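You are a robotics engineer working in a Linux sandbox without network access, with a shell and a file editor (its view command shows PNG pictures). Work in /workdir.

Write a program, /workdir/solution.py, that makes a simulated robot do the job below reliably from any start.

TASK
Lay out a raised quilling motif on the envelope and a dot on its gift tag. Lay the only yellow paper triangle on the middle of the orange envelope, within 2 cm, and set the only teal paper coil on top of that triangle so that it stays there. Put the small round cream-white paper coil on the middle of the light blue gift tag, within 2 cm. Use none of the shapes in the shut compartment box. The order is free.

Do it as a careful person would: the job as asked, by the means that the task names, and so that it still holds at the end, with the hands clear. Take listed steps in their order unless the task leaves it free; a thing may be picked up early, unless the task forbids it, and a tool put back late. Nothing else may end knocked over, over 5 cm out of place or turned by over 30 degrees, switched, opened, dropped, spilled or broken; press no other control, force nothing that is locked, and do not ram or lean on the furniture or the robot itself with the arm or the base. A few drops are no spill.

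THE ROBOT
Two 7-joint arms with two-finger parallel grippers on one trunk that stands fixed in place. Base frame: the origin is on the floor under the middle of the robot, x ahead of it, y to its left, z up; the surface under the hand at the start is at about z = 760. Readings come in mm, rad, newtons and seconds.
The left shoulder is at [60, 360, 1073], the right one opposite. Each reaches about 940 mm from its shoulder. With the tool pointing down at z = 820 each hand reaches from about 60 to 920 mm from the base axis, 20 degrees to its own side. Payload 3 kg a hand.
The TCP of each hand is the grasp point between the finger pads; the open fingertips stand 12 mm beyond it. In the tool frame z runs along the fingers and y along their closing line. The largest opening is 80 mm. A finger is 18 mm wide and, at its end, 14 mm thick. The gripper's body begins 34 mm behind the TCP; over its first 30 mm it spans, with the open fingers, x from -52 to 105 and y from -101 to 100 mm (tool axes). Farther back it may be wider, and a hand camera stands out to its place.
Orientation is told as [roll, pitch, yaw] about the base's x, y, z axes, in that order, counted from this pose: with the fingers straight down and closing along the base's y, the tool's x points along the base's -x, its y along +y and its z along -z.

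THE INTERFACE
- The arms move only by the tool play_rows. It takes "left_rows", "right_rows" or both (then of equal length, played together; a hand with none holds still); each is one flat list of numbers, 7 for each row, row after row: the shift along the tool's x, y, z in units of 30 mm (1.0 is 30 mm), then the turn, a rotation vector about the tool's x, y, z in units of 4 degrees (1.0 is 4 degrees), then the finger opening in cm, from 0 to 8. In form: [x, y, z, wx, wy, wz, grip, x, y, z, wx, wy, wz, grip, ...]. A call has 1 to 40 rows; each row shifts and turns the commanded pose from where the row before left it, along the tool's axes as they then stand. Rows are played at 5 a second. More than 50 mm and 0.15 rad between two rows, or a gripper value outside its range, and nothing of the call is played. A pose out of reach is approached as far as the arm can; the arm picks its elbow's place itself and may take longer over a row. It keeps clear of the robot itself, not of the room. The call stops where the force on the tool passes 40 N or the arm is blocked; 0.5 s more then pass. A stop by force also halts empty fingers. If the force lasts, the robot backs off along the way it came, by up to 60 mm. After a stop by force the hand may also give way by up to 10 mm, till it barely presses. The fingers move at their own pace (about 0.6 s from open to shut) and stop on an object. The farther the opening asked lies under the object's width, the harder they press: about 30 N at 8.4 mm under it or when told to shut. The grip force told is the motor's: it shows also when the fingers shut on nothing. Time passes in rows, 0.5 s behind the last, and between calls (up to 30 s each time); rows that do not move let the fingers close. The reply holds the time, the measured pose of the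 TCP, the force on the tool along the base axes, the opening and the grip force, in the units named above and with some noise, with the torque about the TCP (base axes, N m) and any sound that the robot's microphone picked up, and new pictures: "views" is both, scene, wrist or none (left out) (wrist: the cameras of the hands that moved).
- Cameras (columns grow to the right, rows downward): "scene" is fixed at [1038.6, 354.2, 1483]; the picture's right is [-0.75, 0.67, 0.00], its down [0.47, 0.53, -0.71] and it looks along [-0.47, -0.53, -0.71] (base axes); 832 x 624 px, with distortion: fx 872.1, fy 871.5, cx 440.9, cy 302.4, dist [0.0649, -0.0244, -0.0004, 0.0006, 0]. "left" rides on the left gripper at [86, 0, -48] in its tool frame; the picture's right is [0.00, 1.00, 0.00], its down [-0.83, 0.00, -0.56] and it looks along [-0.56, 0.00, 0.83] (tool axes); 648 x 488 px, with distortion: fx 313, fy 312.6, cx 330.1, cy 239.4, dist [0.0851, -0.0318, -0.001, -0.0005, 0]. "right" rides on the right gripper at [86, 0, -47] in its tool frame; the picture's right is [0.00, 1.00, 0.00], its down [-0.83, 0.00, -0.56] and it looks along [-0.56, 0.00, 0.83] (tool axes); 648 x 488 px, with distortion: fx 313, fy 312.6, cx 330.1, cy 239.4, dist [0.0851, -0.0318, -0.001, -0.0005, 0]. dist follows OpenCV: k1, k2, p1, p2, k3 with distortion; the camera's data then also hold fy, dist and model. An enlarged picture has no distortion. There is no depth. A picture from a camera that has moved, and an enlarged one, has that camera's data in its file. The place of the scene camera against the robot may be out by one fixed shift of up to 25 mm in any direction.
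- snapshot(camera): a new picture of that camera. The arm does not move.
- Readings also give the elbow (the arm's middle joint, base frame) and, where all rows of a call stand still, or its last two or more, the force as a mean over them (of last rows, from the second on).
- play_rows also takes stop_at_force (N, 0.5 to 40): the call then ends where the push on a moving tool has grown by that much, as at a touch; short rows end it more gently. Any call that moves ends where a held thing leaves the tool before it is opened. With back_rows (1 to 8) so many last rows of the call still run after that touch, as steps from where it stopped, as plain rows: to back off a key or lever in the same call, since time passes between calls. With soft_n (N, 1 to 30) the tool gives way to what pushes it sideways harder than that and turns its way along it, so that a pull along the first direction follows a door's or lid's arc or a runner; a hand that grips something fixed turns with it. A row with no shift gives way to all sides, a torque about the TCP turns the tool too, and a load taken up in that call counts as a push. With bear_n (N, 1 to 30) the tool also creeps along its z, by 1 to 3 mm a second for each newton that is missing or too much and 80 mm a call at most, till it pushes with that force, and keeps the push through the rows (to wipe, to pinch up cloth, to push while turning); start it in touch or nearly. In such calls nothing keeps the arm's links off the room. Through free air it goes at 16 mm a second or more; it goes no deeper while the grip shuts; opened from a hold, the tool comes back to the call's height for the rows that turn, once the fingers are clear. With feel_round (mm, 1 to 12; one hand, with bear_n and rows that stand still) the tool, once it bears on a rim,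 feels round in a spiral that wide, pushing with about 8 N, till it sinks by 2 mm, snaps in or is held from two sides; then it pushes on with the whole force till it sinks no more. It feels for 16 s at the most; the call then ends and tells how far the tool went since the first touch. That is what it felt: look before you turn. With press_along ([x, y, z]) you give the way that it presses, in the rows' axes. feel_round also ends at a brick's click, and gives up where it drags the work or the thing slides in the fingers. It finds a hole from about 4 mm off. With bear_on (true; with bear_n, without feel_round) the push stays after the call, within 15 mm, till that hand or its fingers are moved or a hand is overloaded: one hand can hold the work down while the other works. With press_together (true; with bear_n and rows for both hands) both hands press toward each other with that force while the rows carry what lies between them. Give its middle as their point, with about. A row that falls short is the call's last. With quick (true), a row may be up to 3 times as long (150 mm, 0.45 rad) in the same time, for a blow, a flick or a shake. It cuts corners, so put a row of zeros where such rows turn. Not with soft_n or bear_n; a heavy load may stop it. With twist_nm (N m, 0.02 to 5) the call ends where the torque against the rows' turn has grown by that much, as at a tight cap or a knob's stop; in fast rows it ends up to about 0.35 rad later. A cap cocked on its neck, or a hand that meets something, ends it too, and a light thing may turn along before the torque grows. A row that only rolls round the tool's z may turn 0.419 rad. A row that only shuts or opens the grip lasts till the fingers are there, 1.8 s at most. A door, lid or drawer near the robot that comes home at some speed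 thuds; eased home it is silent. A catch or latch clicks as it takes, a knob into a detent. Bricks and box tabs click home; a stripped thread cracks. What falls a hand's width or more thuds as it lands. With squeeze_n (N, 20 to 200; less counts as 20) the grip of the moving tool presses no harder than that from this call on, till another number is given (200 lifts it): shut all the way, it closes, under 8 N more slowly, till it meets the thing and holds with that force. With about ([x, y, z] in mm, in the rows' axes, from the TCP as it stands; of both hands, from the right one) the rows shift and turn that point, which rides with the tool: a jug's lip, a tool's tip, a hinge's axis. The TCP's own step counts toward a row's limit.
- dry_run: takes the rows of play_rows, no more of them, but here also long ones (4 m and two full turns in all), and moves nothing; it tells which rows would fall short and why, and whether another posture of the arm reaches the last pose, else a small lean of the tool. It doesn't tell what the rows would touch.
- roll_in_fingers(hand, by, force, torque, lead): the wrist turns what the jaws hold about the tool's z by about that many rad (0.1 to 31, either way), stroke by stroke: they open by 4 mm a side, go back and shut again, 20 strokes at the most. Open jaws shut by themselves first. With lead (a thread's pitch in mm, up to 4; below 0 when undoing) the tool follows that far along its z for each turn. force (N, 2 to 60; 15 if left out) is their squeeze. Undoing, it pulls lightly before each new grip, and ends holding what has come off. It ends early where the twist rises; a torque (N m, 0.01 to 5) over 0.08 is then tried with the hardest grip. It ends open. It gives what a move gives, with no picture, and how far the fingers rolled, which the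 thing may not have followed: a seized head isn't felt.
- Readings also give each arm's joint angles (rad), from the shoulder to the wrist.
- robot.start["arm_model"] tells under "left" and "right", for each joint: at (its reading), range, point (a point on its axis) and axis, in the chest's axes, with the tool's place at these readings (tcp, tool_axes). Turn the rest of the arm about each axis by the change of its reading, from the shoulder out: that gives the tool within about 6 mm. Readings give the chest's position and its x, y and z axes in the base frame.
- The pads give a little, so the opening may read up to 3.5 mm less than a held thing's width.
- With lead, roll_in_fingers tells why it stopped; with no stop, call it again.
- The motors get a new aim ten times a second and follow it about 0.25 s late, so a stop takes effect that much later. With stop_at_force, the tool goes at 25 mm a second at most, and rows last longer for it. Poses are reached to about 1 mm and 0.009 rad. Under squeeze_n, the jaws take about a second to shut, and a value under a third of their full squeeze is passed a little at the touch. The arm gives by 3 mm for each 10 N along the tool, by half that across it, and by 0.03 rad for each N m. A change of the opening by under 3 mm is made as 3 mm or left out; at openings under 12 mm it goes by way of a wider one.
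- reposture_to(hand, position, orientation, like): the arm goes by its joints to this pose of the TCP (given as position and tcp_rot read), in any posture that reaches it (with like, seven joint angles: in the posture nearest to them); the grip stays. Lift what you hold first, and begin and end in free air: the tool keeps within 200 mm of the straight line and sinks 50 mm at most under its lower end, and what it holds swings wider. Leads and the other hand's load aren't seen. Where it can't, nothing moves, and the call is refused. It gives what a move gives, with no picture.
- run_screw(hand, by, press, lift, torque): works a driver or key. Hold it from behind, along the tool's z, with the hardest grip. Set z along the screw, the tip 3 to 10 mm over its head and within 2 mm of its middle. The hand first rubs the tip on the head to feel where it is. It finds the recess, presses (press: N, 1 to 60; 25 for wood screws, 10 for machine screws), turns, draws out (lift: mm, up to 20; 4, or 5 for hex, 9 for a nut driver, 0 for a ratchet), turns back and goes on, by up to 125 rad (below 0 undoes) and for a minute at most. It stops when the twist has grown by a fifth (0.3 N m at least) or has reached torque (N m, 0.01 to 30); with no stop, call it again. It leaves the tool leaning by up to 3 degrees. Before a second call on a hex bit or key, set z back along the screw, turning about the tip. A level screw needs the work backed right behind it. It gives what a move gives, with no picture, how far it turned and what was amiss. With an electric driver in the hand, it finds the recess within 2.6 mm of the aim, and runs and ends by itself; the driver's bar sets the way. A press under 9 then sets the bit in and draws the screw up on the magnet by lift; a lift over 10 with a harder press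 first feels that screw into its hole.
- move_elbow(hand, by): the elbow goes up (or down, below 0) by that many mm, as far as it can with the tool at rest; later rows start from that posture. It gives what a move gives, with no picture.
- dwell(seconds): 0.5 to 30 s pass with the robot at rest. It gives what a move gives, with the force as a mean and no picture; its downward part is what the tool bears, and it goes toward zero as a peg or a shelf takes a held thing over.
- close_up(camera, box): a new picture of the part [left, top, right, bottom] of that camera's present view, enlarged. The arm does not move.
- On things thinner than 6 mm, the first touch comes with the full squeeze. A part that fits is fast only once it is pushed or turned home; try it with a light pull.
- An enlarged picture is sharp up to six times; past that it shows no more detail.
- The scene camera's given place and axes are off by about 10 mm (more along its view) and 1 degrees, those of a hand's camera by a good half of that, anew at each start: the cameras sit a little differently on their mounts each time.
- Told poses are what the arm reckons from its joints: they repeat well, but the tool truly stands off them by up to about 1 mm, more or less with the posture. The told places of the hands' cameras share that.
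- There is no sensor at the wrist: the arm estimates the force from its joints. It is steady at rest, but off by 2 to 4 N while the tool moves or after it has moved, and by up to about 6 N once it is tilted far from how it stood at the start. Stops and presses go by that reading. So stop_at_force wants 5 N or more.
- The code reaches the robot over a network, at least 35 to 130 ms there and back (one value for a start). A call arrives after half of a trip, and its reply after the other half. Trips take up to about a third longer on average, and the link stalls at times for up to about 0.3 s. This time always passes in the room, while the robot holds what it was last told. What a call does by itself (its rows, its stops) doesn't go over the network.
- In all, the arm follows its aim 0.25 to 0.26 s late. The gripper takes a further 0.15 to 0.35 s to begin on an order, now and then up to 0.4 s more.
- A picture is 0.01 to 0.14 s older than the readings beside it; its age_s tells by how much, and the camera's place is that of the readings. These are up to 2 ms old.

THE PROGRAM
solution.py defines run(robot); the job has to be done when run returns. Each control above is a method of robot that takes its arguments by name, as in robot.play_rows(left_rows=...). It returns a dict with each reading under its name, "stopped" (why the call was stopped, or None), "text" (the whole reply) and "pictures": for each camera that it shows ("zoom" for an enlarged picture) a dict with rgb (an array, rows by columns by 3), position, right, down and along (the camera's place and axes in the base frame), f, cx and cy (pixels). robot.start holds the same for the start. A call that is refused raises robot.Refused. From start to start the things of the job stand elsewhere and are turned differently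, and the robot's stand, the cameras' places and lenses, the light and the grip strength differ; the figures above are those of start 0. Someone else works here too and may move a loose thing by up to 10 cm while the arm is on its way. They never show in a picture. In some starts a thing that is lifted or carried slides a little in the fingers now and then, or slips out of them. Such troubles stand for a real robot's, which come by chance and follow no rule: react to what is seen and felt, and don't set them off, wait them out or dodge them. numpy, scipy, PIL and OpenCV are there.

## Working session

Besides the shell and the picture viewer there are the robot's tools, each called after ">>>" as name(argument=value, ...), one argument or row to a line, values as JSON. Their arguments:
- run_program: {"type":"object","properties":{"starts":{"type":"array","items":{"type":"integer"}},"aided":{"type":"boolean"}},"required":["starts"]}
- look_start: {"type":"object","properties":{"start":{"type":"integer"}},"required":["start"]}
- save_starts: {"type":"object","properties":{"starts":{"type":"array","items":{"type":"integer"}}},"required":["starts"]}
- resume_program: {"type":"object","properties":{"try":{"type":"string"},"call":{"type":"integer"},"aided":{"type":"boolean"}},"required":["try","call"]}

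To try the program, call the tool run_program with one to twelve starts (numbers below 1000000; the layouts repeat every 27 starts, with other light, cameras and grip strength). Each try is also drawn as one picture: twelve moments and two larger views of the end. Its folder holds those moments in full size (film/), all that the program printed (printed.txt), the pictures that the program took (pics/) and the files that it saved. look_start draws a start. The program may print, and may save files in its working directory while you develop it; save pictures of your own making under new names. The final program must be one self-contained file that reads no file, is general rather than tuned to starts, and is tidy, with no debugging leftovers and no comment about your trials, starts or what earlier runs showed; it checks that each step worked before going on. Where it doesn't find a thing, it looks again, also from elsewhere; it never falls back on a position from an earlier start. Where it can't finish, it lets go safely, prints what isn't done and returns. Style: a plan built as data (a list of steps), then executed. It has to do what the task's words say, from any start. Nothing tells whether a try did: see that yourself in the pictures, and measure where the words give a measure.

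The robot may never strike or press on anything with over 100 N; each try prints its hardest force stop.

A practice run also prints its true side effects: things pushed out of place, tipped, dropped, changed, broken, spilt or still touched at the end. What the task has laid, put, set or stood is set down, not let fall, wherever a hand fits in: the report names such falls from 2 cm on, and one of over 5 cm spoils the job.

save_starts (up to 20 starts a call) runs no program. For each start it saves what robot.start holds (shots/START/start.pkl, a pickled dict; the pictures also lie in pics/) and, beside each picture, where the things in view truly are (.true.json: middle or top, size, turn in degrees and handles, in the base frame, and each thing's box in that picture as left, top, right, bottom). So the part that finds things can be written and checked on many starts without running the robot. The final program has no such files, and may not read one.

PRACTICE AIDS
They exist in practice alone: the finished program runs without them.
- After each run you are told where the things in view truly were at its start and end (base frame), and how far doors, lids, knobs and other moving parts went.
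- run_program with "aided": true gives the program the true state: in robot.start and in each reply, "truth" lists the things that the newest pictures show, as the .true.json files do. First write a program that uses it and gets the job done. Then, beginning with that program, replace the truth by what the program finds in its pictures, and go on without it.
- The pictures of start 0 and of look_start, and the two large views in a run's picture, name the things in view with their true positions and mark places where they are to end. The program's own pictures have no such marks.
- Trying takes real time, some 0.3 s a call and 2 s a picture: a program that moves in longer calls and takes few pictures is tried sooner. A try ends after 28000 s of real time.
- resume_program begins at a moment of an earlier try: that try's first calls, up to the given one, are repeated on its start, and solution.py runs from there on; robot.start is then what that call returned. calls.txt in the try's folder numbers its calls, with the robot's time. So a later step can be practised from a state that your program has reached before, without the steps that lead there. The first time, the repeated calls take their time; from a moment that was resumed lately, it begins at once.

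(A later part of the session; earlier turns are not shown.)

>>> run_program(
  starts=[313,314,315,316,317,318,319,320,321,322,323,324],
)

```text
start 313: the program ran to its end; ended at 286 s after 167 calls; force stops 1, the hardest at 51 N; side effects: none; picture: runs/061_start313/film.png
truly, at the start (base frame, mm): quilled triangle middle [498.0, 148.0, 762.0], turned -94.0 degrees; gift envelope middle [700.0, 0.0, 760.0], turned -91.0 degrees; quilled coil middle [569.0, 123.0, 762.0], turned 110.0 degrees; quilled coil middle [429.0, -175.0, 762.0], turned -93.0 degrees; gift tag middle [739.0, -207.0, 760.0], turned 55.0 degrees; craft glue tip cap middle [670.0, -300.0, 767.0], turned -90.0 degrees; quilled triangle middle [671.0, 143.0, 762.0], turned -90.0 degrees; tweezer leg middle [664.0, 394.0, 765.0], turned to -0.0 degrees (shut 0.0, open 6.0); craft tweezers middle [670.0, 394.0, 765.0], turned -78.0 degrees; gift tag middle [740.0, -400.0, 760.0], turned -82.0 degrees; orange envelope end middle [701.0, 74.0, 760.0], turned to 0.1 degrees (shut 0.0, open 70.0); quilled triangle middle [773.0, 367.0, 766.0], turned -90.0 degrees; craft glue bottle middle [628.0, -65.0, 772.0], turned -20.0 degrees; quilled triangle middle [775.0, 394.0, 766.0], turned -90.0 degrees; quilled triangle middle [798.0, 365.0, 766.0], turned -90.0 degrees; orange envelope flap middle [699.0, -84.0, 760.0], turned to -0.0 degrees (shut 0.0, open 178.0)
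truly, at the end (base frame, mm): quilled triangle middle [703.0, -2.0, 764.0], turned -22.0 degrees; gift envelope middle [700.0, 0.0, 760.0], turned -91.0 degrees; quilled coil middle [702.0, -1.0, 769.0], turned 130.0 degrees; quilled coil middle [739.0, -208.0, 763.0], turned -93.0 degrees; gift tag middle [739.0, -207.0, 760.0], turned 55.0 degrees; tweezer leg middle [664.0, 394.0, 765.0], turned to -0.0 degrees (shut 0.0, open 6.0); craft tweezers middle [670.0, 394.0, 765.0], turned -78.0 degrees; green envelope end middle [646.0, -579.0, 760.0], turned to 0.1 degrees (shut 0.0, open 70.0); craft glue tip cap middle [670.0, -300.0, 767.0], turned -90.0 degrees; felt pen middle [676.0, 613.0, 765.0], turned -16.0 degrees; gift tag middle [740.0, -400.0, 760.0], turned -82.0 degrees; gift envelope middle [720.0, -575.0, 760.0], turned 3.0 degrees; pen cap middle [728.0, 598.0, 765.0], turned -16.0 degrees; quilled triangle middle [802.0, 456.0, 766.0], turned -90.0 degrees; compartment box lid middle [818.0, 445.0, 783.0], turned to -0.0 degrees (shut 0.0, open 115.0); quilled triangle middle [803.0, 524.0, 766.0], turned -90.0 degrees
truly, parts that move: tweezer leg turns from 0 (shut) to 6 (open) degrees: -0 at the start, -0 to -0 on the way, -0 at the end; orange envelope end turns from 0 (shut) to 70 (open) degrees: 0.1 at the start, -0.6 to 0.1 on the way, -0.6 at the end; orange envelope flap turns from 0 (shut) to 178 (open) degrees: -0 at the start, -0 to -0 on the way, -0 at the end; green envelope end turns from 0 (shut) to 70 (open) degrees: 0.1 at the start, 0.1 to 0.1 on the way, 0.1 at the end; green envelope end turns from 0 (shut) to 70 (open) degrees: -0.6 at the start, -0.6 to -0.6 on the way, -0.6 at the end; green envelope end turns from 0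 (shut) to 70 (open) degrees: 0.1 at the start, 0.1 to 0.1 on the way, 0.1 at the end; orange envelope end turns from 0 (shut) to 70 (open) degrees: -0.6 at the start, -1.1 to -0.5 on the way, -0.6 at the end; orange envelope end turns from 0 (shut) to 70 (open) degrees: 0.1 at the start, 0 to 0.1 on the way, 0.1 at the end
Setback: the fingers did not close on the teal coil.
Done: the motif is on the envelope and the dot is on the tag.

start 314: the program ran to its end; ended at 232 s after 144 calls; force stops 0; side effects: none; picture: runs/061_start314/film.png
truly, at the start (base frame, mm): quilled triangle middle [427.0, 109.0, 762.0], turned -28.0 degrees; gift envelope middle [700.0, 50.0, 760.0], turned -91.0 degrees; quilled coil middle [565.0, 74.0, 762.0], turned -15.0 degrees; quilled coil middle [494.0, -72.0, 762.0], turned 142.0 degrees; gift tag middle [649.0, -168.0, 760.0], turned -130.0 degrees; quilled triangle middle [671.0, 193.0, 762.0], turned -90.0 degrees; craft glue tip cap middle [670.0, -250.0, 767.0], turned -90.0 degrees; orange envelope end middle [701.0, 124.0, 760.0], turned to 0.1 degrees (shut 0.0, open 70.0); craft glue nozzle middle [643.0, 28.0, 772.0], turned -20.0 degrees; craft glue bottle middle [628.0, -15.0, 772.0], turned -20.0 degrees; gift tag middle [740.0, -350.0, 760.0], turned -82.0 degrees; quilled triangle middle [753.0, 66.0, 762.0], turned -90.0 degrees; quilled triangle middle [773.0, 96.0, 762.0], turned -90.0 degrees; orange envelope flap middle [699.0, -34.0, 760.0], turned to -0.0 degrees (shut 0.0, open 178.0); orange envelope end middle [699.0, -24.0, 761.0], turned to -0.6 degrees (shut 0.0, open 70.0); tweezer leg middle [664.0, 444.0, 765.0], turned to -0.0 degrees (shut 0.0, open 6.0)
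truly, at the end (base frame, mm): quilled triangle middle [702.0, 48.0, 764.0], turned -26.0 degrees; gift envelope middle [700.0, 50.0, 760.0], turned -91.0 degrees; quilled coil middle [700.0, 47.0, 769.0], turned -15.0 degrees; quilled coil middle [649.0, -168.0, 763.0], turned 139.0 degrees; gift tag middle [649.0, -168.0, 760.0], turned -130.0 degrees; tweezer leg middle [664.0, 444.0, 765.0], turned to -0.0 degrees (shut 0.0, open 6.0); craft tweezers middle [670.0, 444.0, 765.0], turned -78.0 degrees; green envelope end middle [646.0, -529.0, 760.0], turned to 0.1 degrees (shut 0.0, open 70.0); gift envelope middle [720.0, -525.0, 760.0], turned 3.0 degrees; craft glue tip cap middle [670.0, -250.0, 767.0], turned -90.0 degrees; felt pen middle [676.0, 663.0, 765.0], turned -16.0 degrees; gift tag middle [740.0, -350.0, 760.0], turned -82.0 degrees; quilled triangle middle [775.0, 444.0, 766.0], turned -90.0 degrees; quilled triangle middle [775.0, 481.0, 766.0], turned -90.0 degrees; quilled triangle middle [777.0, 508.0, 766.0], turned -90.0 degrees; quilled triangle middle [775.0, 546.0, 766.0], turned -90.0 degrees
truly, parts that move: orange envelope end turns from 0 (shut) to 70 (open) degrees: 0.1 at the start, 0 to 0.1 on the way, 0.1 at the end; orange envelope flap turns from 0 (shut) to 178 (open) degrees: -0 at the start, -0 to -0 on the way, -0 at the end; orange envelope end turns from 0 (shut) to 70 (open) degrees: -0.6 at the start, -1.1 to -0.5 on the way, -0.6 at the end; tweezer leg turns from 0 (shut) to 6 (open) degrees: -0 at the start, -0 to -0 on the way, -0 at the end; green envelope end turns from 0 (shut) to 70 (open) degrees: 0.1 at the start, 0.1 to 0.1 on the way, 0.1 at the end; green envelope end turns from 0 (shut) to 70 (open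) degrees: 0.1 at the start, 0.1 to 0.1 on the way, 0.1 at the end; orange envelope end turns from 0 (shut) to 70 (open) degrees: 0.1 at the start, -0.6 to 0.1 on the way, -0.6 at the end; green envelope end turns from 0 (shut) to 70 (open) degrees: -0.6 at the start, -0.6 to -0.6 on the way, -0.6 at the end
Done: the motif is on the envelope and the dot is on the tag.

start 315: the program ran to its end; ended at 264 s after 151 calls; force stops 0; side effects: none; picture: runs/061_start315/film.png
truly, at the start (base frame, mm): quilled triangle middle [530.0, 158.0, 762.0], turned -90.0 degrees; gift envelope middle [650.0, 0.0, 760.0], turned -91.0 degrees; quilled coil middle [568.0, 175.0, 762.0], turned -81.0 degrees; quilled coil middle [452.0, -117.0, 762.0], turned 132.0 degrees; gift tag middle [637.0, -177.0, 760.0], turned -59.0 degrees; quilled triangle middle [621.0, 143.0, 762.0], turned -90.0 degrees; craft glue tip cap middle [620.0, -300.0, 767.0], turned -90.0 degrees; orange envelope end middle [651.0, 74.0, 760.0], turned to 0.1 degrees (shut 0.0, open 70.0); craft glue nozzle middle [593.0, -22.0, 772.0], turned -20.0 degrees; quilled triangle middle [723.0, 46.0, 762.0], turned -90.0 degrees; quilled triangle middle [703.0, 16.0, 762.0], turned -90.0 degrees; craft glue bottle middle [578.0, -65.0, 772.0], turned -20.0 degrees; gift tag middle [690.0, -400.0, 760.0], turned -82.0 degrees; quilled triangle middle [744.0, 28.0, 762.0], turned -90.0 degrees; tweezer leg middle [614.0, 394.0, 765.0], turned to -0.0 degrees (shut 0.0, open 6.0); orange envelope end middle [649.0, -74.0, 761.0], turned to -0.6 degrees (shut 0.0, open 70.0)
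truly, at the end (base frame, mm): quilled triangle middle [651.0, -1.0, 764.0], turned -23.0 degrees; gift envelope middle [650.0, 0.0, 760.0], turned -91.0 degrees; quilled coil middle [650.0, 0.0, 769.0], turned -80.0 degrees; quilled coil middle [637.0, -178.0, 763.0], turned 133.0 degrees; gift tag middle [637.0, -177.0, 760.0], turned -59.0 degrees; green envelope end middle [596.0, -579.0, 760.0], turned to 0.1 degrees (shut 0.0, open 70.0); craft glue tip cap middle [620.0, -300.0, 767.0], turned -90.0 degrees; gift tag middle [690.0, -400.0, 760.0], turned -82.0 degrees; gift envelope middle [670.0, -575.0, 760.0], turned 3.0 degrees; compartment box lid middle [768.0, 445.0, 783.0], turned to -0.0 degrees (shut 0.0, open 115.0); green envelope end middle [744.0, -571.0, 761.0], turned to -0.6 degrees (shut 0.0, open 70.0); compartment box middle [772.0, 445.0, 772.0], turned -90.0 degrees; quilled triangle middle [621.0, 143.0, 762.0], turned -90.0 degrees
truly, parts that move: orange envelope end turns from 0 (shut) to 70 (open) degrees: 0.1 at the start, 0 to 0.1 on the way, 0.1 at the end; tweezer leg turns from 0 (shut) to 6 (open) degrees: -0 at the start, -0 to -0 on the way, -0 at the end; orange envelope end turns from 0 (shut) to 70 (open) degrees: -0.6 at the start, -1.1 to -0.5 on the way, -0.6 at the end; green envelope end turns from 0 (shut) to 70 (open) degrees: 0.1 at the start, 0.1 to 0.1 on the way, 0.1 at the end; green envelope end turns from 0 (shut) to 70 (open) degrees: 0.1 at the start, 0.1 to 0.1 on the way, 0.1 at the end; orange envelope end turns from 0 (shut) to 70 (open) degrees: 0.1 at the start, -0.6 to 0.1 on the way, -0.6 at the end; green envelope end turns from 0 (shut) to 70 (open) degrees: -0.6 at the start, -0.6 to -0.6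 on the way, -0.6 at the end; orange envelope flap turns from 0 (shut) to 178 (open) degrees: -0 at the start, -0 to -0 on the way, -0 at the end
Done: the motif is on the envelope and the dot is on the tag.

start 316: the program ran to its end; ended at 254 s after 147 calls; force stops 0; side effects: none; picture: runs/061_start316/film.png
truly, at the start (base frame, mm): quilled triangle middle [520.0, 106.0, 762.0], turned 33.0 degrees; gift envelope middle [650.0, -50.0, 760.0], turned -91.0 degrees; quilled coil middle [552.0, 68.0, 762.0], turned -91.0 degrees; quilled coil middle [488.0, -121.0, 762.0], turned -114.0 degrees; gift tag middle [621.0, -428.0, 760.0], turned -84.0 degrees; quilled triangle middle [621.0, 93.0, 762.0], turned -90.0 degrees; quilled triangle middle [724.0, 317.0, 766.0], turned -90.0 degrees; quilled triangle middle [748.0, 315.0, 766.0], turned -90.0 degrees; tweezer leg middle [614.0, 344.0, 765.0], turned to -0.0 degrees (shut 0.0, open 6.0); quilled triangle middle [725.0, 344.0, 766.0], turned -90.0 degrees; craft tweezers middle [620.0, 344.0, 765.0], turned -78.0 degrees; orange envelope end middle [651.0, 24.0, 760.0], turned to 0.1 degrees (shut 0.0, open 70.0); quilled coil middle [788.0, 322.0, 766.0], turned -90.0 degrees; quilled triangle middle [725.0, 381.0, 766.0], turned -90.0 degrees; quilled coil middle [814.0, 316.0, 766.0], turned -90.0 degrees; quilled coil middle [793.0, 340.0, 766.0], turned -90.0 degrees
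truly, at the end (base frame, mm): quilled triangle middle [652.0, -52.0, 764.0], turned -22.0 degrees; gift envelope middle [650.0, -50.0, 760.0], turned -91.0 degrees; quilled coil middle [650.0, -51.0, 769.0], turned -91.0 degrees; quilled coil middle [621.0, -429.0, 763.0], turned -112.0 degrees; gift tag middle [621.0, -428.0, 760.0], turned -84.0 degrees; craft tweezers middle [620.0, 344.0, 765.0], turned -78.0 degrees; craft glue tip cap middle [620.0, -350.0, 767.0], turned -90.0 degrees; tweezer leg middle [614.0, 344.0, 765.0], turned to -0.0 degrees (shut 0.0, open 6.0); felt pen middle [626.0, 562.0, 765.0], turned -16.0 degrees; green envelope end middle [596.0, -629.0, 760.0], turned to 0.1 degrees (shut 0.0, open 70.0); gift tag middle [690.0, -450.0, 760.0], turned -82.0 degrees; pen cap middle [678.0, 547.0, 765.0], turned -16.0 degrees; gift envelope middle [670.0, -625.0, 760.0], turned 3.0 degrees; quilled triangle middle [754.0, 473.0, 766.0], turned -90.0 degrees; quilled triangle middle [752.0, 406.0, 766.0], turned -90.0 degrees; compartment box lid middle [768.0, 395.0, 783.0], turned to -0.0 degrees (shut 0.0, open 115.0)
truly, parts that move: tweezer leg turns from 0 (shut) to 6 (open) degrees: -0 at the start, -0 to -0 on the way, -0 at the end; orange envelope end turns from 0 (shut) to 70 (open) degrees: 0.1 at the start, -0.6 to 0.1 on the way, -0.6 at the end; green envelope end turns from 0 (shut) to 70 (open) degrees: 0.1 at the start, 0.1 to 0.1 on the way, 0.1 at the end; green envelope end turns from 0 (shut) to 70 (open) degrees: -0.6 at the start, -0.6 to -0.6 on the way, -0.6 at the end; green envelope end turns from 0 (shut) to 70 (open) degrees: 0.1 at the start, 0.1 to 0.1 on the way, 0.1 at the end; compartment box lid turns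 from 0 (shut) to 115 (open) degrees: -0 at the start, -0 to -0 on the way, -0 at the end; orange envelope flap turns from 0 (shut) to 178 (open) degrees: -0 at the start, -0 to -0 on the way, -0 at the end; orange envelope end turns from 0 (shut) to 70 (open) degrees: -0.6 at the start, -0.6 to -0.6 on the way, -0.6 at the end
Done: the motif is on the envelope and the dot is on the tag.

start 317: the program ran to its end; ended at 290 s after 158 calls; force stops 0; side effects: none; picture: runs/061_start317/film.png
truly, at the start (base frame, mm): quilled triangle middle [452.0, 71.0, 762.0], turned 105.0 degrees; gift envelope middle [700.0, 0.0, 760.0], turned -91.0 degrees; quilled coil middle [547.0, 82.0, 762.0], turned -112.0 degrees; quilled coil middle [477.0, -113.0, 762.0], turned -130.0 degrees; gift tag middle [623.0, -180.0, 760.0], turned 68.0 degrees; craft glue tip cap middle [670.0, -300.0, 767.0], turned -90.0 degrees; quilled triangle middle [671.0, 143.0, 762.0], turned -90.0 degrees; tweezer leg middle [664.0, 394.0, 765.0], turned to -0.0 degrees (shut 0.0, open 6.0); craft glue bottle middle [628.0, -65.0, 772.0], turned -20.0 degrees; orange envelope end middle [701.0, 74.0, 760.0], turned to 0.1 degrees (shut 0.0, open 70.0); craft tweezers middle [670.0, 394.0, 765.0], turned -78.0 degrees; orange envelope flap middle [699.0, -84.0, 760.0], turned to -0.0 degrees (shut 0.0, open 178.0); quilled triangle middle [773.0, 367.0, 766.0], turned -90.0 degrees; gift tag middle [740.0, -400.0, 760.0], turned -82.0 degrees; orange envelope end middle [699.0, -74.0, 761.0], turned to -0.6 degrees (shut 0.0, open 70.0); craft glue nozzle middle [643.0, -22.0, 772.0], turned -20.0 degrees
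truly, at the end (base frame, mm): quilled triangle middle [698.0, 0.0, 764.0], turned 157.0 degrees; gift envelope middle [700.0, 0.0, 760.0], turned -91.0 degrees; quilled coil middle [699.0, -1.0, 769.0], turned -111.0 degrees; quilled coil middle [623.0, -180.0, 763.0], turned -122.0 degrees; gift tag middle [623.0, -180.0, 760.0], turned 68.0 degrees; tweezer leg middle [664.0, 394.0, 765.0], turned to -0.0 degrees (shut 0.0, open 6.0); craft tweezers middle [670.0, 394.0, 765.0], turned -78.0 degrees; green envelope end middle [646.0, -579.0, 760.0], turned to 0.1 degrees (shut 0.0, open 70.0); craft glue tip cap middle [670.0, -300.0, 767.0], turned -90.0 degrees; gift tag middle [740.0, -400.0, 760.0], turned -82.0 degrees; gift envelope middle [720.0, -575.0, 760.0], turned 3.0 degrees; quilled triangle middle [775.0, 431.0, 766.0], turned -90.0 degrees; quilled triangle middle [777.0, 458.0, 766.0], turned -90.0 degrees; quilled triangle middle [775.0, 394.0, 766.0], turned -90.0 degrees; quilled triangle middle [773.0, 367.0, 766.0], turned -90.0 degrees; quilled triangle middle [802.0, 456.0, 766.0], turned -90.0 degrees
truly, parts that move: tweezer leg turns from 0 (shut) to 6 (open) degrees: -0 at the start, -0 to -0 on the way, -0 at the end; orange envelope end turns from 0 (shut) to 70 (open) degrees: 0.1 at the start, 0 to 0.1 on the way, 0.1 at the end; orange envelope flap turns from 0 (shut) to 178 (open) degrees: -0 at the start, -0 to -0 on the way, -0 at the end; orange envelope end turns from 0 (shut) to 70 (open) degrees: -0.6 at the start, -1.1 to -0.5 on the way, -0.6 at the end; orange envelope end turns from 0 (shut) to 70 (open) degrees: 0.1 at the start, -0.6 to 0.1 on the way, -0.6 at the end; green envelope end turns from 0 (shut) to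 70 (open) degrees: 0.1 at the start, 0.1 to 0.1 on the way, 0.1 at the end; green envelope end turns from 0 (shut) to 70 (open) degrees: 0.1 at the start, 0.1 to 0.1 on the way, 0.1 at the end; green envelope end turns from 0 (shut) to 70 (open) degrees: -0.6 at the start, -0.6 to -0.6 on the way, -0.6 at the end
Done: the motif is on the envelope and the dot is on the tag.

start 318: the program ran to its end; ended at 288 s after 165 calls; force stops 0; side effects: none; picture: runs/061_start318/film.png
truly, at the start (base frame, mm): quilled triangle middle [561.0, 124.0, 762.0], turned 169.0 degrees; gift envelope middle [700.0, 0.0, 760.0], turned -91.0 degrees; quilled coil middle [562.0, 17.0, 762.0], turned 32.0 degrees; quilled coil middle [501.0, -117.0, 762.0], turned 13.0 degrees; gift tag middle [706.0, -170.0, 760.0], turned -88.0 degrees; quilled triangle middle [671.0, 143.0, 762.0], turned -90.0 degrees; craft glue tip cap middle [670.0, -300.0, 767.0], turned -90.0 degrees; orange envelope end middle [701.0, 74.0, 760.0], turned to 0.1 degrees (shut 0.0, open 70.0); craft glue bottle middle [628.0, -65.0, 772.0], turned -20.0 degrees; craft glue nozzle middle [643.0, -22.0, 772.0], turned -20.0 degrees; quilled triangle middle [774.0, 45.0, 762.0], turned -90.0 degrees; quilled triangle middle [753.0, 16.0, 762.0], turned -90.0 degrees; tweezer leg middle [664.0, 394.0, 765.0], turned to -0.0 degrees (shut 0.0, open 6.0); gift tag middle [740.0, -400.0, 760.0], turned -82.0 degrees; quilled triangle middle [794.0, 28.0, 762.0], turned -90.0 degrees; craft tweezers middle [670.0, 394.0, 765.0], turned -78.0 degrees
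truly, at the end (base frame, mm): quilled triangle middle [699.0, -1.0, 764.0], turned 163.0 degrees; gift envelope middle [700.0, 0.0, 760.0], turned -91.0 degrees; quilled coil middle [700.0, -1.0, 769.0], turned 32.0 degrees; quilled coil middle [706.0, -170.0, 763.0], turned 14.0 degrees; gift tag middle [706.0, -170.0, 760.0], turned -88.0 degrees; tweezer leg middle [664.0, 394.0, 765.0], turned to -0.0 degrees (shut 0.0, open 6.0); craft tweezers middle [670.0, 394.0, 765.0], turned -78.0 degrees; green envelope end middle [646.0, -579.0, 760.0], turned to 0.1 degrees (shut 0.0, open 70.0); craft glue tip cap middle [670.0, -300.0, 767.0], turned -90.0 degrees; felt pen middle [676.0, 612.0, 765.0], turned -16.0 degrees; gift tag middle [740.0, -400.0, 760.0], turned -82.0 degrees; gift envelope middle [720.0, -575.0, 760.0], turned 3.0 degrees; pen cap middle [728.0, 597.0, 765.0], turned -16.0 degrees; quilled triangle middle [775.0, 431.0, 766.0], turned -90.0 degrees; quilled triangle middle [778.0, 458.0, 766.0], turned -90.0 degrees; quilled triangle middle [775.0, 394.0, 766.0], turned -90.0 degrees
truly, parts that move: orange envelope end turns from 0 (shut) to 70 (open) degrees: 0.1 at the start, -0.6 to 0.1 on the way, -0.6 at the end; tweezer leg turns from 0 (shut) to 6 (open) degrees: -0 at the start, -0 to -0 on the way, -0 at the end; green envelope end turns from 0 (shut) to 70 (open) degrees: 0.1 at the start, 0.1 to 0.1 on the way, 0.1 at the end; green envelope end turns from 0 (shut) to 70 (open) degrees: 0.1 at the start, 0.1 to 0.1 on the way, 0.1 at the end; green envelope end turns from 0 (shut) to 70 (open) degrees: -0.6 at the start, -0.6 to -0.6 on the way, -0.6 at the end; orange envelope flap turns from 0 (shut) to 178 (open) degrees: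 -0 at the start, -0 to -0 on the way, -0 at the end; orange envelope end turns from 0 (shut) to 70 (open) degrees: -0.6 at the start, -1.1 to -0.5 on the way, -0.6 at the end; orange envelope end turns from 0 (shut) to 70 (open) degrees: 0.1 at the start, 0 to 0.1 on the way, 0.1 at the end
Setback: the yellow triangle slipped out of the fingers.
Done: the motif is on the envelope and the dot is on the tag.

start 319: the program ran to its end; ended at 227 s after 138 calls; force stops 0; side effects: none; picture: runs/061_start319/film.png
truly, at the start (base frame, mm): quilled triangle middle [563.0, 112.0, 762.0], turned -130.0 degrees; gift envelope middle [750.0, 50.0, 760.0], turned -91.0 degrees; quilled coil middle [603.0, 209.0, 762.0], turned 122.0 degrees; quilled coil middle [456.0, -141.0, 762.0], turned -10.0 degrees; gift tag middle [673.0, -161.0, 760.0], turned 173.0 degrees; craft glue tip cap middle [720.0, -250.0, 767.0], turned -90.0 degrees; quilled triangle middle [721.0, 193.0, 762.0], turned -90.0 degrees; orange envelope end middle [751.0, 124.0, 760.0], turned to 0.1 degrees (shut 0.0, open 70.0); craft glue nozzle middle [693.0, 28.0, 772.0], turned -20.0 degrees; gift tag middle [790.0, -350.0, 760.0], turned -82.0 degrees; craft glue bottle middle [678.0, -15.0, 772.0], turned -20.0 degrees; tweezer leg middle [714.0, 444.0, 765.0], turned to -0.0 degrees (shut 0.0, open 6.0); quilled triangle middle [823.0, 96.0, 762.0], turned -90.0 degrees; quilled triangle middle [803.0, 66.0, 762.0], turned -90.0 degrees; craft tweezers middle [720.0, 444.0, 765.0], turned -78.0 degrees; orange envelope flap middle [749.0, -34.0, 760.0], turned to -0.0 degrees (shut 0.0, open 178.0)
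truly, at the end (base frame, mm): quilled triangle middle [749.0, 50.0, 764.0], turned 159.0 degrees; gift envelope middle [750.0, 50.0, 760.0], turned -91.0 degrees; quilled coil middle [749.0, 50.0, 769.0], turned 121.0 degrees; quilled coil middle [673.0, -162.0, 763.0], turned -8.0 degrees; gift tag middle [673.0, -161.0, 760.0], turned 173.0 degrees; green envelope end middle [696.0, -529.0, 760.0], turned to 0.1 degrees (shut 0.0, open 70.0); tweezer leg middle [714.0, 444.0, 765.0], turned to -0.0 degrees (shut 0.0, open 6.0); craft tweezers middle [720.0, 444.0, 765.0], turned -78.0 degrees; gift envelope middle [770.0, -525.0, 760.0], turned 3.0 degrees; craft glue tip cap middle [720.0, -250.0, 767.0], turned -90.0 degrees; gift tag middle [790.0, -350.0, 760.0], turned -82.0 degrees; quilled triangle middle [823.0, 417.0, 766.0], turned -90.0 degrees; quilled triangle middle [721.0, 193.0, 762.0], turned -90.0 degrees
truly, parts that move: orange envelope end turns from 0 (shut) to 70 (open) degrees: 0.1 at the start, -0.6 to 0.1 on the way, -0.6 at the end; tweezer leg turns from 0 (shut) to 6 (open) degrees: -0 at the start, -0 to -0 on the way, -0 at the end; orange envelope flap turns from 0 (shut) to 178 (open) degrees: -0 at the start, -0 to -0 on the way, -0 at the end; orange envelope end turns from 0 (shut) to 70 (open) degrees: 0.1 at the start, 0 to 0.1 on the way, 0.1 at the end; green envelope end turns from 0 (shut) to 70 (open) degrees: 0.1 at the start, 0.1 to 0.1 on the way, 0.1 at the end; orange envelope end turns from 0 (shut) to 70 (open) degrees: -0.6 at the start, -1.1 to -0.5 on the way, -0.6 at the end
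Done: the motif is on the envelope and the dot is on the tag.

start 320: the program ran to its end; ended at 221 s after 133 calls; force stops 0; side effects: none; picture: runs/061_start320/film.png
truly, at the start (base frame, mm): quilled triangle middle [530.0, 208.0, 762.0], turned -90.0 degrees; gift envelope middle [650.0, 50.0, 760.0], turned -91.0 degrees; quilled coil middle [556.0, 252.0, 762.0], turned -115.0 degrees; quilled coil middle [390.0, -112.0, 762.0], turned 73.0 degrees; gift tag middle [581.0, -163.0, 760.0], turned 42.0 degrees; craft glue tip cap middle [620.0, -250.0, 767.0], turned -90.0 degrees; quilled triangle middle [621.0, 193.0, 762.0], turned -90.0 degrees; orange envelope end middle [651.0, 124.0, 760.0], turned to 0.1 degrees (shut 0.0, open 70.0); craft glue bottle middle [578.0, -15.0, 772.0], turned -20.0 degrees; gift tag middle [690.0, -350.0, 760.0], turned -82.0 degrees; tweezer leg middle [614.0, 444.0, 765.0], turned to -0.0 degrees (shut 0.0, open 6.0); orange envelope flap middle [649.0, -34.0, 760.0], turned to -0.0 degrees (shut 0.0, open 178.0); orange envelope end middle [649.0, -24.0, 761.0], turned to -0.6 degrees (shut 0.0, open 70.0); craft tweezers middle [620.0, 444.0, 765.0], turned -78.0 degrees; craft glue nozzle middle [593.0, 28.0, 772.0], turned -20.0 degrees; quilled triangle middle [724.0, 95.0, 762.0], turned -90.0 degrees
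truly, at the end (base frame, mm): quilled triangle middle [652.0, 48.0, 764.0], turned -24.0 degrees; gift envelope middle [650.0, 50.0, 760.0], turned -91.0 degrees; quilled coil middle [651.0, 49.0, 769.0], turned -114.0 degrees; quilled coil middle [581.0, -163.0, 763.0], turned 72.0 degrees; gift tag middle [581.0, -163.0, 760.0], turned 42.0 degrees; tweezer leg middle [614.0, 444.0, 765.0], turned to -0.0 degrees (shut 0.0, open 6.0); craft tweezers middle [620.0, 444.0, 765.0], turned -78.0 degrees; green envelope end middle [596.0, -529.0, 760.0], turned to 0.1 degrees (shut 0.0, open 70.0); gift envelope middle [670.0, -525.0, 760.0], turned 3.0 degrees; craft glue tip cap middle [620.0, -250.0, 767.0], turned -90.0 degrees; gift tag middle [690.0, -350.0, 760.0], turned -82.0 degrees; green envelope end middle [744.0, -521.0, 761.0], turned to -0.6 degrees (shut 0.0, open 70.0); compartment box lid middle [768.0, 495.0, 783.0], turned to -0.0 degrees (shut 0.0, open 115.0); quilled triangle middle [621.0, 193.0, 762.0], turned -90.0 degrees; compartment box middle [772.0, 495.0, 772.0], turned -90.0 degrees
truly, parts that move: orange envelope end turns from 0 (shut) to 70 (open) degrees: 0.1 at the start, 0 to 0.1 on the way, 0.1 at the end; tweezer leg turns from 0 (shut) to 6 (open) degrees: -0 at the start, -0 to -0 on the way, -0 at the end; orange envelope flap turns from 0 (shut) to 178 (open) degrees: -0 at the start, -0 to -0 on the way, -0 at the end; orange envelope end turns from 0 (shut) to 70 (open) degrees: -0.6 at the start, -1.1 to -0.5 on the way, -0.6 at the end; orange envelope end turns from 0 (shut) to 70 (open) degrees: 0.1 at the start, -0.6 to 0.1 on the way, -0.6 at the end; green envelope end turns from 0 (shut) to 70 (open) degrees: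 0.1 at the start, 0.1 to 0.1 on the way, 0.1 at the end; green envelope end turns from 0 (shut) to 70 (open) degrees: 0.1 at the start, 0.1 to 0.1 on the way, 0.1 at the end; green envelope end turns from 0 (shut) to 70 (open) degrees: -0.6 at the start, -0.6 to -0.6 on the way, -0.6 at the end
Done: the motif is on the envelope and the dot is on the tag.

start 321: the program ran to its end; ended at 270 s after 161 calls; force stops 0; side effects: none; picture: runs/061_start321/film.png
truly, at the start (base frame, mm): quilled triangle middle [516.0, 90.0, 762.0], turned -83.0 degrees; gift envelope middle [750.0, 0.0, 760.0], turned -91.0 degrees; quilled coil middle [620.0, 33.0, 762.0], turned -40.0 degrees; quilled coil middle [600.0, -69.0, 762.0], turned 21.0 degrees; gift tag middle [755.0, -196.0, 760.0], turned -46.0 degrees; craft glue tip cap middle [720.0, -300.0, 767.0], turned -90.0 degrees; craft glue bottle middle [678.0, -65.0, 772.0], turned -20.0 degrees; gift tag middle [790.0, -400.0, 760.0], turned -82.0 degrees; quilled triangle middle [721.0, 143.0, 762.0], turned -90.0 degrees; orange envelope flap middle [749.0, -84.0, 760.0], turned to -0.0 degrees (shut 0.0, open 178.0); orange envelope end middle [749.0, -74.0, 761.0], turned to -0.6 degrees (shut 0.0, open 70.0); craft glue nozzle middle [693.0, -22.0, 772.0], turned -20.0 degrees; orange envelope end middle [751.0, 74.0, 760.0], turned to 0.1 degrees (shut 0.0, open 70.0); tweezer leg middle [714.0, 394.0, 765.0], turned to -0.0 degrees (shut 0.0, open 6.0); craft tweezers middle [720.0, 394.0, 765.0], turned -78.0 degrees; green envelope end middle [696.0, -579.0, 760.0], turned to 0.1 degrees (shut 0.0, open 70.0)
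truly, at the end (base frame, mm): quilled triangle middle [751.0, -1.0, 764.0], turned -24.0 degrees; gift envelope middle [750.0, 0.0, 760.0], turned -91.0 degrees; quilled coil middle [749.0, 1.0, 769.0], turned -42.0 degrees; quilled coil middle [754.0, -196.0, 763.0], turned 21.0 degrees; gift tag middle [755.0, -196.0, 760.0], turned -46.0 degrees; green envelope end middle [696.0, -579.0, 760.0], turned to 0.1 degrees (shut 0.0, open 70.0); craft glue tip cap middle [720.0, -300.0, 767.0], turned -90.0 degrees; gift envelope middle [770.0, -575.0, 760.0], turned 3.0 degrees; gift tag middle [790.0, -400.0, 760.0], turned -82.0 degrees
truly, parts that move: orange envelope flap turns from 0 (shut) to 178 (open) degrees: -0 at the start, -0 to -0 on the way, -0 at the end; orange envelope end turns from 0 (shut) to 70 (open) degrees: -0.6 at the start, -0.6 to -0.6 on the way, -0.6 at the end; orange envelope end turns from 0 (shut) to 70 (open) degrees: 0.1 at the start, 0 to 0.1 on the way, 0.1 at the end; tweezer leg turns from 0 (shut) to 6 (open) degrees: -0 at the start, -0 to -0 on the way, -0 at the end; green envelope end turns from 0 (shut) to 70 (open) degrees: 0.1 at the start, 0.1 to 0.1 on the way, 0.1 at the end; orange envelope end turns from 0 (shut) to 70 (open) degrees: 0.1 at the start, -0.6 to 0.1 on the way, -0.6 at the end; orange envelope end turns from 0 (shut) to 70 (open) degrees: -0.6 at the start, -1.1 to -0.5 on the way, -0.6 at the end
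Setback: the yellow triangle slipped out of the fingers.
Done: the motif is on the envelope and the dot is on the tag.

start 322: the program ran to its end; ended at 305 s after 191 calls; force stops 0; side effects: none; picture: runs/061_start322/film.png
truly, at the start (base frame, mm): quilled triangle middle [368.0, 110.0, 762.0], turned -176.0 degrees; gift envelope middle [650.0, 50.0, 760.0], turned -91.0 degrees; quilled coil middle [464.0, 102.0, 762.0], turned 115.0 degrees; quilled coil middle [405.0, -90.0, 762.0], turned -138.0 degrees; gift tag middle [637.0, -122.0, 760.0], turned 161.0 degrees; craft glue tip cap middle [620.0, -250.0, 767.0], turned -90.0 degrees; gift tag middle [690.0, -350.0, 760.0], turned -82.0 degrees; tweezer leg middle [614.0, 444.0, 765.0], turned to -0.0 degrees (shut 0.0, open 6.0); craft tweezers middle [620.0, 444.0, 765.0], turned -78.0 degrees; quilled triangle middle [621.0, 193.0, 762.0], turned -90.0 degrees; quilled triangle middle [724.0, 417.0, 766.0], turned -90.0 degrees; quilled triangle middle [725.0, 444.0, 766.0], turned -90.0 degrees; quilled triangle middle [748.0, 415.0, 766.0], turned -90.0 degrees; quilled triangle middle [725.0, 481.0, 766.0], turned -90.0 degrees; quilled coil middle [788.0, 422.0, 766.0], turned -90.0 degrees; orange envelope end middle [651.0, 124.0, 760.0], turned to 0.1 degrees (shut 0.0, open 70.0)
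truly, at the end (base frame, mm): quilled triangle middle [648.0, 50.0, 764.0], turned 158.0 degrees; gift envelope middle [650.0, 50.0, 760.0], turned -91.0 degrees; quilled coil middle [650.0, 49.0, 769.0], turned 115.0 degrees; quilled coil middle [638.0, -122.0, 763.0], turned -136.0 degrees; gift tag middle [637.0, -122.0, 760.0], turned 161.0 degrees; green envelope end middle [596.0, -529.0, 760.0], turned to 0.1 degrees (shut 0.0, open 70.0); gift envelope middle [670.0, -525.0, 760.0], turned 3.0 degrees; craft glue tip cap middle [620.0, -250.0, 767.0], turned -90.0 degrees; gift tag middle [690.0, -350.0, 760.0], turned -82.0 degrees; green envelope end middle [744.0, -521.0, 761.0], turned to -0.6 degrees (shut 0.0, open 70.0); quilled triangle middle [621.0, 193.0, 762.0], turned -90.0 degrees
truly, parts that move: tweezer leg turns from 0 (shut) to 6 (open) degrees: -0 at the start, -0 to -0 on the way, -0 at the end; orange envelope end turns from 0 (shut) to 70 (open) degrees: 0.1 at the start, -0.6 to 0.1 on the way, -0.6 at the end; green envelope end turns from 0 (shut) to 70 (open) degrees: 0.1 at the start, 0.1 to 0.1 on the way, 0.1 at the end; green envelope end turns from 0 (shut) to 70 (open) degrees: 0.1 at the start, 0.1 to 0.1 on the way, 0.1 at the end; green envelope end turns from 0 (shut) to 70 (open) degrees: -0.6 at the start, -0.6 to -0.6 on the way, -0.6 at the end; orange envelope end turns from 0 (shut) to 70 (open) degrees: 0.1 at the start, 0 to 0.1 on the way, 0.1 at the end; orange envelope end turns from 0 (shut) to 70 (open) degrees: -0.6 at the start, -1.1 to -0.5 on the way, -0.6 at the end; orange envelope flap turns from 0 (shut) to 178 (open) degrees: -0 at the start, -0 to -0 on the way, -0 at the end
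Setback: the yellow triangle slipped out of the fingers.
Setback: the yellow triangle slipped out of the fingers.
Done: the motif is on the envelope and the dot is on the tag.

start 323: the program ran to its end; ended at 239 s after 140 calls; force stops 0; side effects: none; picture: runs/061_start323/film.png
truly, at the start (base frame, mm): quilled triangle middle [425.0, 163.0, 762.0], turned 57.0 degrees; gift envelope middle [650.0, 0.0, 760.0], turned -91.0 degrees; quilled coil middle [500.0, 50.0, 762.0], turned -90.0 degrees; quilled coil middle [433.0, -120.0, 762.0], turned 49.0 degrees; gift tag middle [718.0, -201.0, 760.0], turned -34.0 degrees; tweezer leg middle [614.0, 394.0, 765.0], turned to -0.0 degrees (shut 0.0, open 6.0); craft tweezers middle [620.0, 394.0, 765.0], turned -78.0 degrees; quilled triangle middle [723.0, 367.0, 766.0], turned -90.0 degrees; quilled triangle middle [725.0, 394.0, 766.0], turned -90.0 degrees; quilled triangle middle [748.0, 365.0, 766.0], turned -90.0 degrees; quilled triangle middle [621.0, 143.0, 762.0], turned -90.0 degrees; quilled triangle middle [725.0, 431.0, 766.0], turned -90.0 degrees; craft glue tip cap middle [620.0, -300.0, 767.0], turned -90.0 degrees; quilled coil middle [788.0, 372.0, 766.0], turned -90.0 degrees; quilled triangle middle [753.0, 434.0, 766.0], turned -90.0 degrees; quilled triangle middle [727.0, 458.0, 766.0], turned -90.0 degrees
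truly, at the end (base frame, mm): quilled triangle middle [651.0, -1.0, 764.0], turned -23.0 degrees; gift envelope middle [650.0, 0.0, 760.0], turned -91.0 degrees; quilled coil middle [649.0, 0.0, 769.0], turned -90.0 degrees; quilled coil middle [719.0, -199.0, 763.0], turned 49.0 degrees; gift tag middle [718.0, -201.0, 760.0], turned -34.0 degrees; craft tweezers middle [620.0, 394.0, 765.0], turned -78.0 degrees; tweezer leg middle [614.0, 394.0, 765.0], turned to -0.0 degrees (shut 0.0, open 6.0); green envelope end middle [596.0, -579.0, 760.0], turned to 0.1 degrees (shut 0.0, open 70.0); craft glue tip cap middle [620.0, -300.0, 767.0], turned -90.0 degrees; gift tag middle [690.0, -400.0, 760.0], turned -82.0 degrees; gift envelope middle [670.0, -575.0, 760.0], turned 3.0 degrees; compartment box middle [772.0, 445.0, 772.0], turned -90.0 degrees; green envelope end middle [744.0, -571.0, 761.0], turned to -0.6 degrees (shut 0.0, open 70.0); quilled triangle middle [621.0, 143.0, 762.0], turned -90.0 degrees
truly, parts that move: tweezer leg turns from 0 (shut) to 6 (open) degrees: -0 at the start, -0 to -0 on the way, -0 at the end; compartment box lid turns from 0 (shut) to 115 (open) degrees: -0 at the start, -0 to -0 on the way, -0 at the end; green envelope end turns from 0 (shut) to 70 (open) degrees: 0.1 at the start, 0.1 to 0.1 on the way, 0.1 at the end; orange envelope end turns from 0 (shut) to 70 (open) degrees: 0.1 at the start, -0.6 to 0.1 on the way, -0.6 at the end; green envelope end turns from 0 (shut) to 70 (open) degrees: -0.6 at the start, -0.6 to -0.6 on the way, -0.6 at the end; green envelope end turns from 0 (shut) to 70 (open) degrees: 0.1 at the start, 0.1 to 0.1 on the way, 0.1 at the end; orange envelope flap turns from 0 (shut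) to 178 (open) degrees: -0 at the start, -0 to -0 on the way, -0 at the end; orange envelope end turns from 0 (shut) to 70 (open) degrees: -0.6 at the start, -1.1 to -0.5 on the way, -0.6 at the end
Done: the motif is on the envelope and the dot is on the tag.

start 324: the program ran to its end; ended at 244 s after 140 calls; force stops 0; side effects: none; picture: runs/061_start324/film.png
truly, at the start (base frame, mm): quilled triangle middle [614.0, 137.0, 762.0], turned -5.0 degrees; gift envelope middle [750.0, 0.0, 760.0], turned -91.0 degrees; quilled coil middle [641.0, 157.0, 762.0], turned -110.0 degrees; quilled coil middle [570.0, -100.0, 762.0], turned -90.0 degrees; gift tag middle [803.0, -181.0, 760.0], turned 131.0 degrees; craft glue tip cap middle [720.0, -300.0, 767.0], turned -90.0 degrees; gift tag middle [790.0, -400.0, 760.0], turned -82.0 degrees; craft glue bottle middle [678.0, -65.0, 772.0], turned -20.0 degrees; quilled triangle middle [721.0, 143.0, 762.0], turned -90.0 degrees; tweezer leg middle [714.0, 394.0, 765.0], turned to -0.0 degrees (shut 0.0, open 6.0); orange envelope flap middle [749.0, -84.0, 760.0], turned to -0.0 degrees (shut 0.0, open 178.0); craft tweezers middle [720.0, 394.0, 765.0], turned -78.0 degrees; orange envelope end middle [749.0, -74.0, 761.0], turned to -0.6 degrees (shut 0.0, open 70.0); craft glue nozzle middle [693.0, -22.0, 772.0], turned -20.0 degrees; green envelope end middle [696.0, -579.0, 760.0], turned to 0.1 degrees (shut 0.0, open 70.0); orange envelope end middle [751.0, 74.0, 760.0], turned to 0.1 degrees (shut 0.0, open 70.0)
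truly, at the end (base frame, mm): quilled triangle middle [748.0, -1.0, 764.0], turned -22.0 degrees; gift envelope middle [750.0, 0.0, 760.0], turned -91.0 degrees; quilled coil middle [748.0, -1.0, 769.0], turned -110.0 degrees; quilled coil middle [802.0, -181.0, 763.0], turned -90.0 degrees; gift tag middle [803.0, -181.0, 760.0], turned 131.0 degrees; tweezer leg middle [714.0, 394.0, 765.0], turned to -0.0 degrees (shut 0.0, open 6.0); craft tweezers middle [720.0, 394.0, 765.0], turned -78.0 degrees; green envelope end middle [696.0, -579.0, 760.0], turned to 0.1 degrees (shut 0.0, open 70.0); craft glue tip cap middle [720.0, -300.0, 767.0], turned -90.0 degrees; gift envelope middle [770.0, -575.0, 760.0], turned 3.0 degrees; gift tag middle [790.0, -400.0, 760.0], turned -82.0 degrees
truly, parts that move: tweezer leg turns from 0 (shut) to 6 (open) degrees: -0 at the start, -0 to -0 on the way, -0 at the end; orange envelope flap turns from 0 (shut) to 178 (open) degrees: -0 at the start, -0 to -0 on the way, -0 at the end; orange envelope end turns from 0 (shut) to 70 (open) degrees: -0.6 at the start, -1.1 to -0.5 on the way, -0.6 at the end; green envelope end turns from 0 (shut) to 70 (open) degrees: 0.1 at the start, 0.1 to 0.1 on the way, 0.1 at the end; orange envelope end turns from 0 (shut) to 70 (open) degrees: 0.1 at the start, 0 to 0.1 on the way, 0.1 at the end; orange envelope end turns from 0 (shut) to 70 (open) degrees: 0.1 at the start, -0.6 to 0.1 on the way, -0.6 at the end; orange envelope end turns from 0 (shut) to 70 (open) degrees: -1.1 at the start, -1.1 to -0.6 on the way, -0.6 at the end
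Done: the motif is on the envelope and the dot is on the tag.
```

```bash
cd /workdir; d=runs/061_start313; ls $d; grep -n -i -E "stop|force" $d/calls.txt | cut -c1-260 | head -20; head -3 $d/calls.txt | cut -c1-300; echo; grep -A12 "cream coil \[ 592.2 -192.7\] 24 760.00\] => None" runs/060_start116/log.txt | cut -c1-140 | grep -v "^    #" | head -12;  grep -B12 "cream coil \[ 592.2 -192.7\] 24 760.00\] => None" runs/060_start116/log.txt | cut -c1-140
```

```text
calls.txt
film
film.png
pics
printed.txt
solution.py
1 2.6 s play_rows
2 5.2 s play_rows
3 5.2 s snapshot

measure [view cream coil [ 592.2 -192.7] 24 760.00] => None
pick [ right cream coil S([ 592.2 -192.7],760.0)  [0.00]] RAISED Setback('the cream coil is no longer where it was')
carry_out [ cream coil [0.00]] RAISED Setback('the cream coil is no longer where it was')
PRINT Setback: the cream coil is no longer where it was.
fault [ cream coil] => it has not been set down there
measure [view cream coil [ 592.9 -192.4] 30 760.00] => None
examine [view cream coil [ 592.9 -192.4] 30] => None
measure_tipped [view cream coil [ 592.9 -192.4]] => None
measure [view cream coil [ 592.9 -192.4] 24 760.00] => None
locate [ cream coil [ 800.3 -208.5]] => [right S([ 592.2 -192.7],760.0)]
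    #56 right [ 770.4 -208.4  929.5] yaw 0.00 w 20.2 0.1 F [-1.3  1.   0.2]  t 102.0
    #57 snapshot right
locate [ light blue tag [ 592.2 -192.7]] => [right S([ 800.  -208.3],760.0)]
    #58 right [ 680.9 -225.9 1000.4] yaw 1.05 w 20.2 0.0 F [-1.6  0.5  0.6]  t 105.4
    #59 snapshot right
    #60 right [ 612.2 -193.   834.8] yaw 0.00 w 20.2 0.0 F [ 1.1 -0.7 -1.2]  t 108.7
    #61 snapshot right
choose_grip [view cream coil S([ 592.2 -192.7],760.0) []] => [0.00 0]
    #62 right [ 612.2 -193.1  834.8] yaw 0.00 w 20.2 0.1 F [ 0.8 -0.6 -1.1]  t 110.2
    #63 right [ 592.9 -192.4  812.1] yaw 0.00 w 20.2 0.1 F [ 0.1 -0.7  0.3]  t 111.6
    #64 close_up right
measure [view cream coil [ 592.2 -192.7] 24 760.00] => None
```

View /workdir/runs/061_start313/film.png

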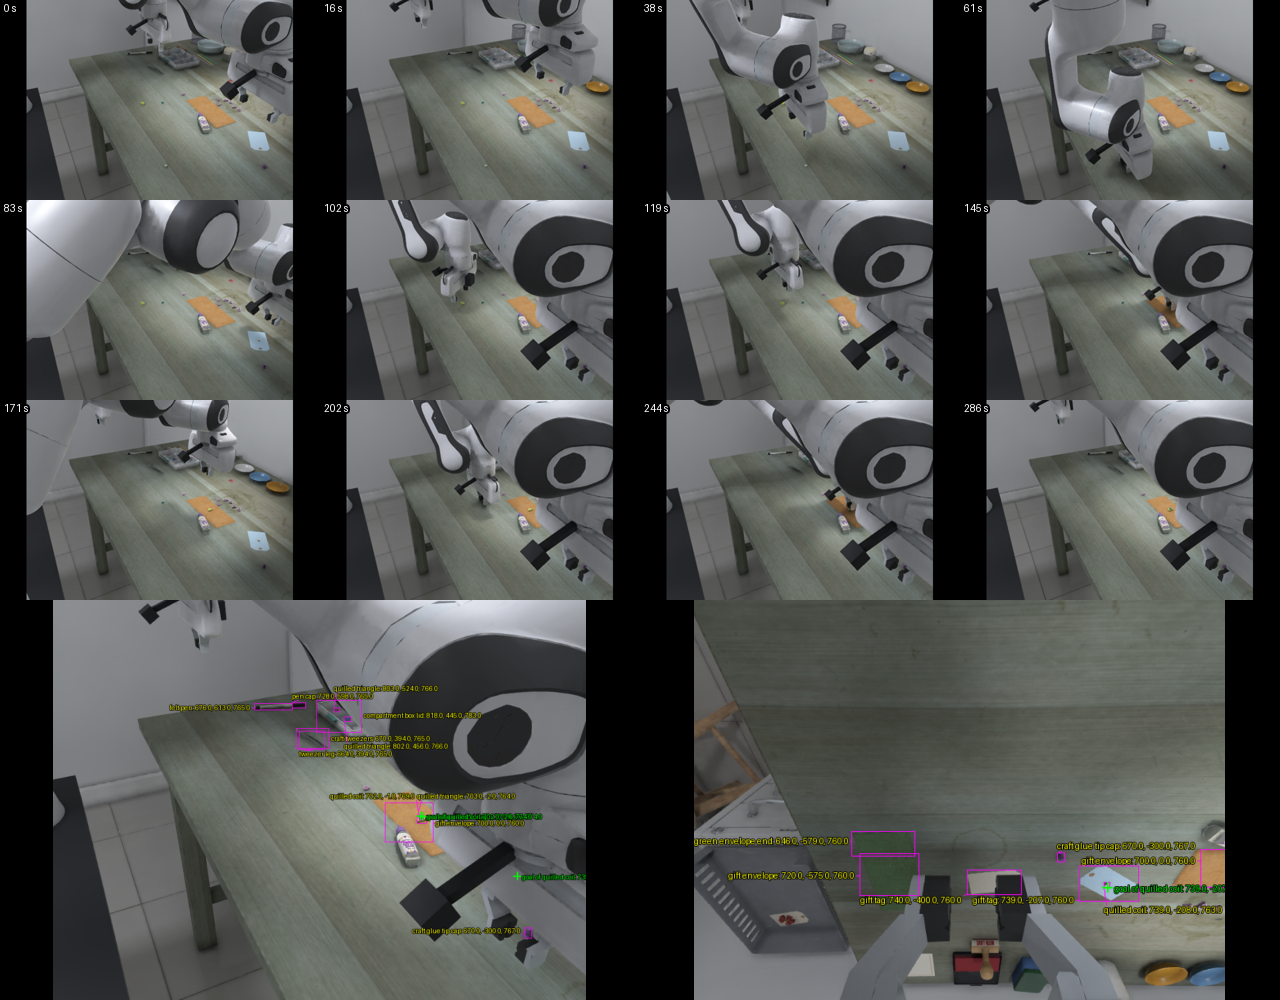

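```bash
cd /workdir; sed -n 104,126p runs/061_start313/calls.txt | tr '\n' ';'; cat dev/main.py dev/shim.py > solution.py
```

```text
104 187.9 s play_rows;105 187.9 s snapshot;106 189.5 s play_rows;107 190.8 s play_rows;108 190.9 s close_up;109 193.2 s play_rows;110 197.8 s play_rows;111 198.9 s play_rows;112 200.4 s play_rows;113 201.8 s play_rows;114 203.6 s play_rows;115 204.9 s play_rows;116 205.0 s close_up;117 209.0 s play_rows;118 209.0 s close_up;119 210.8 s play_rows;120 210.9 s close_up;121 214.7 s play_rows;122 214.8 s close_up;123 217.4 s play_rows;124 217.4 s snapshot;125 219.9 s play_rows;126 219.9 s snapshot;
```

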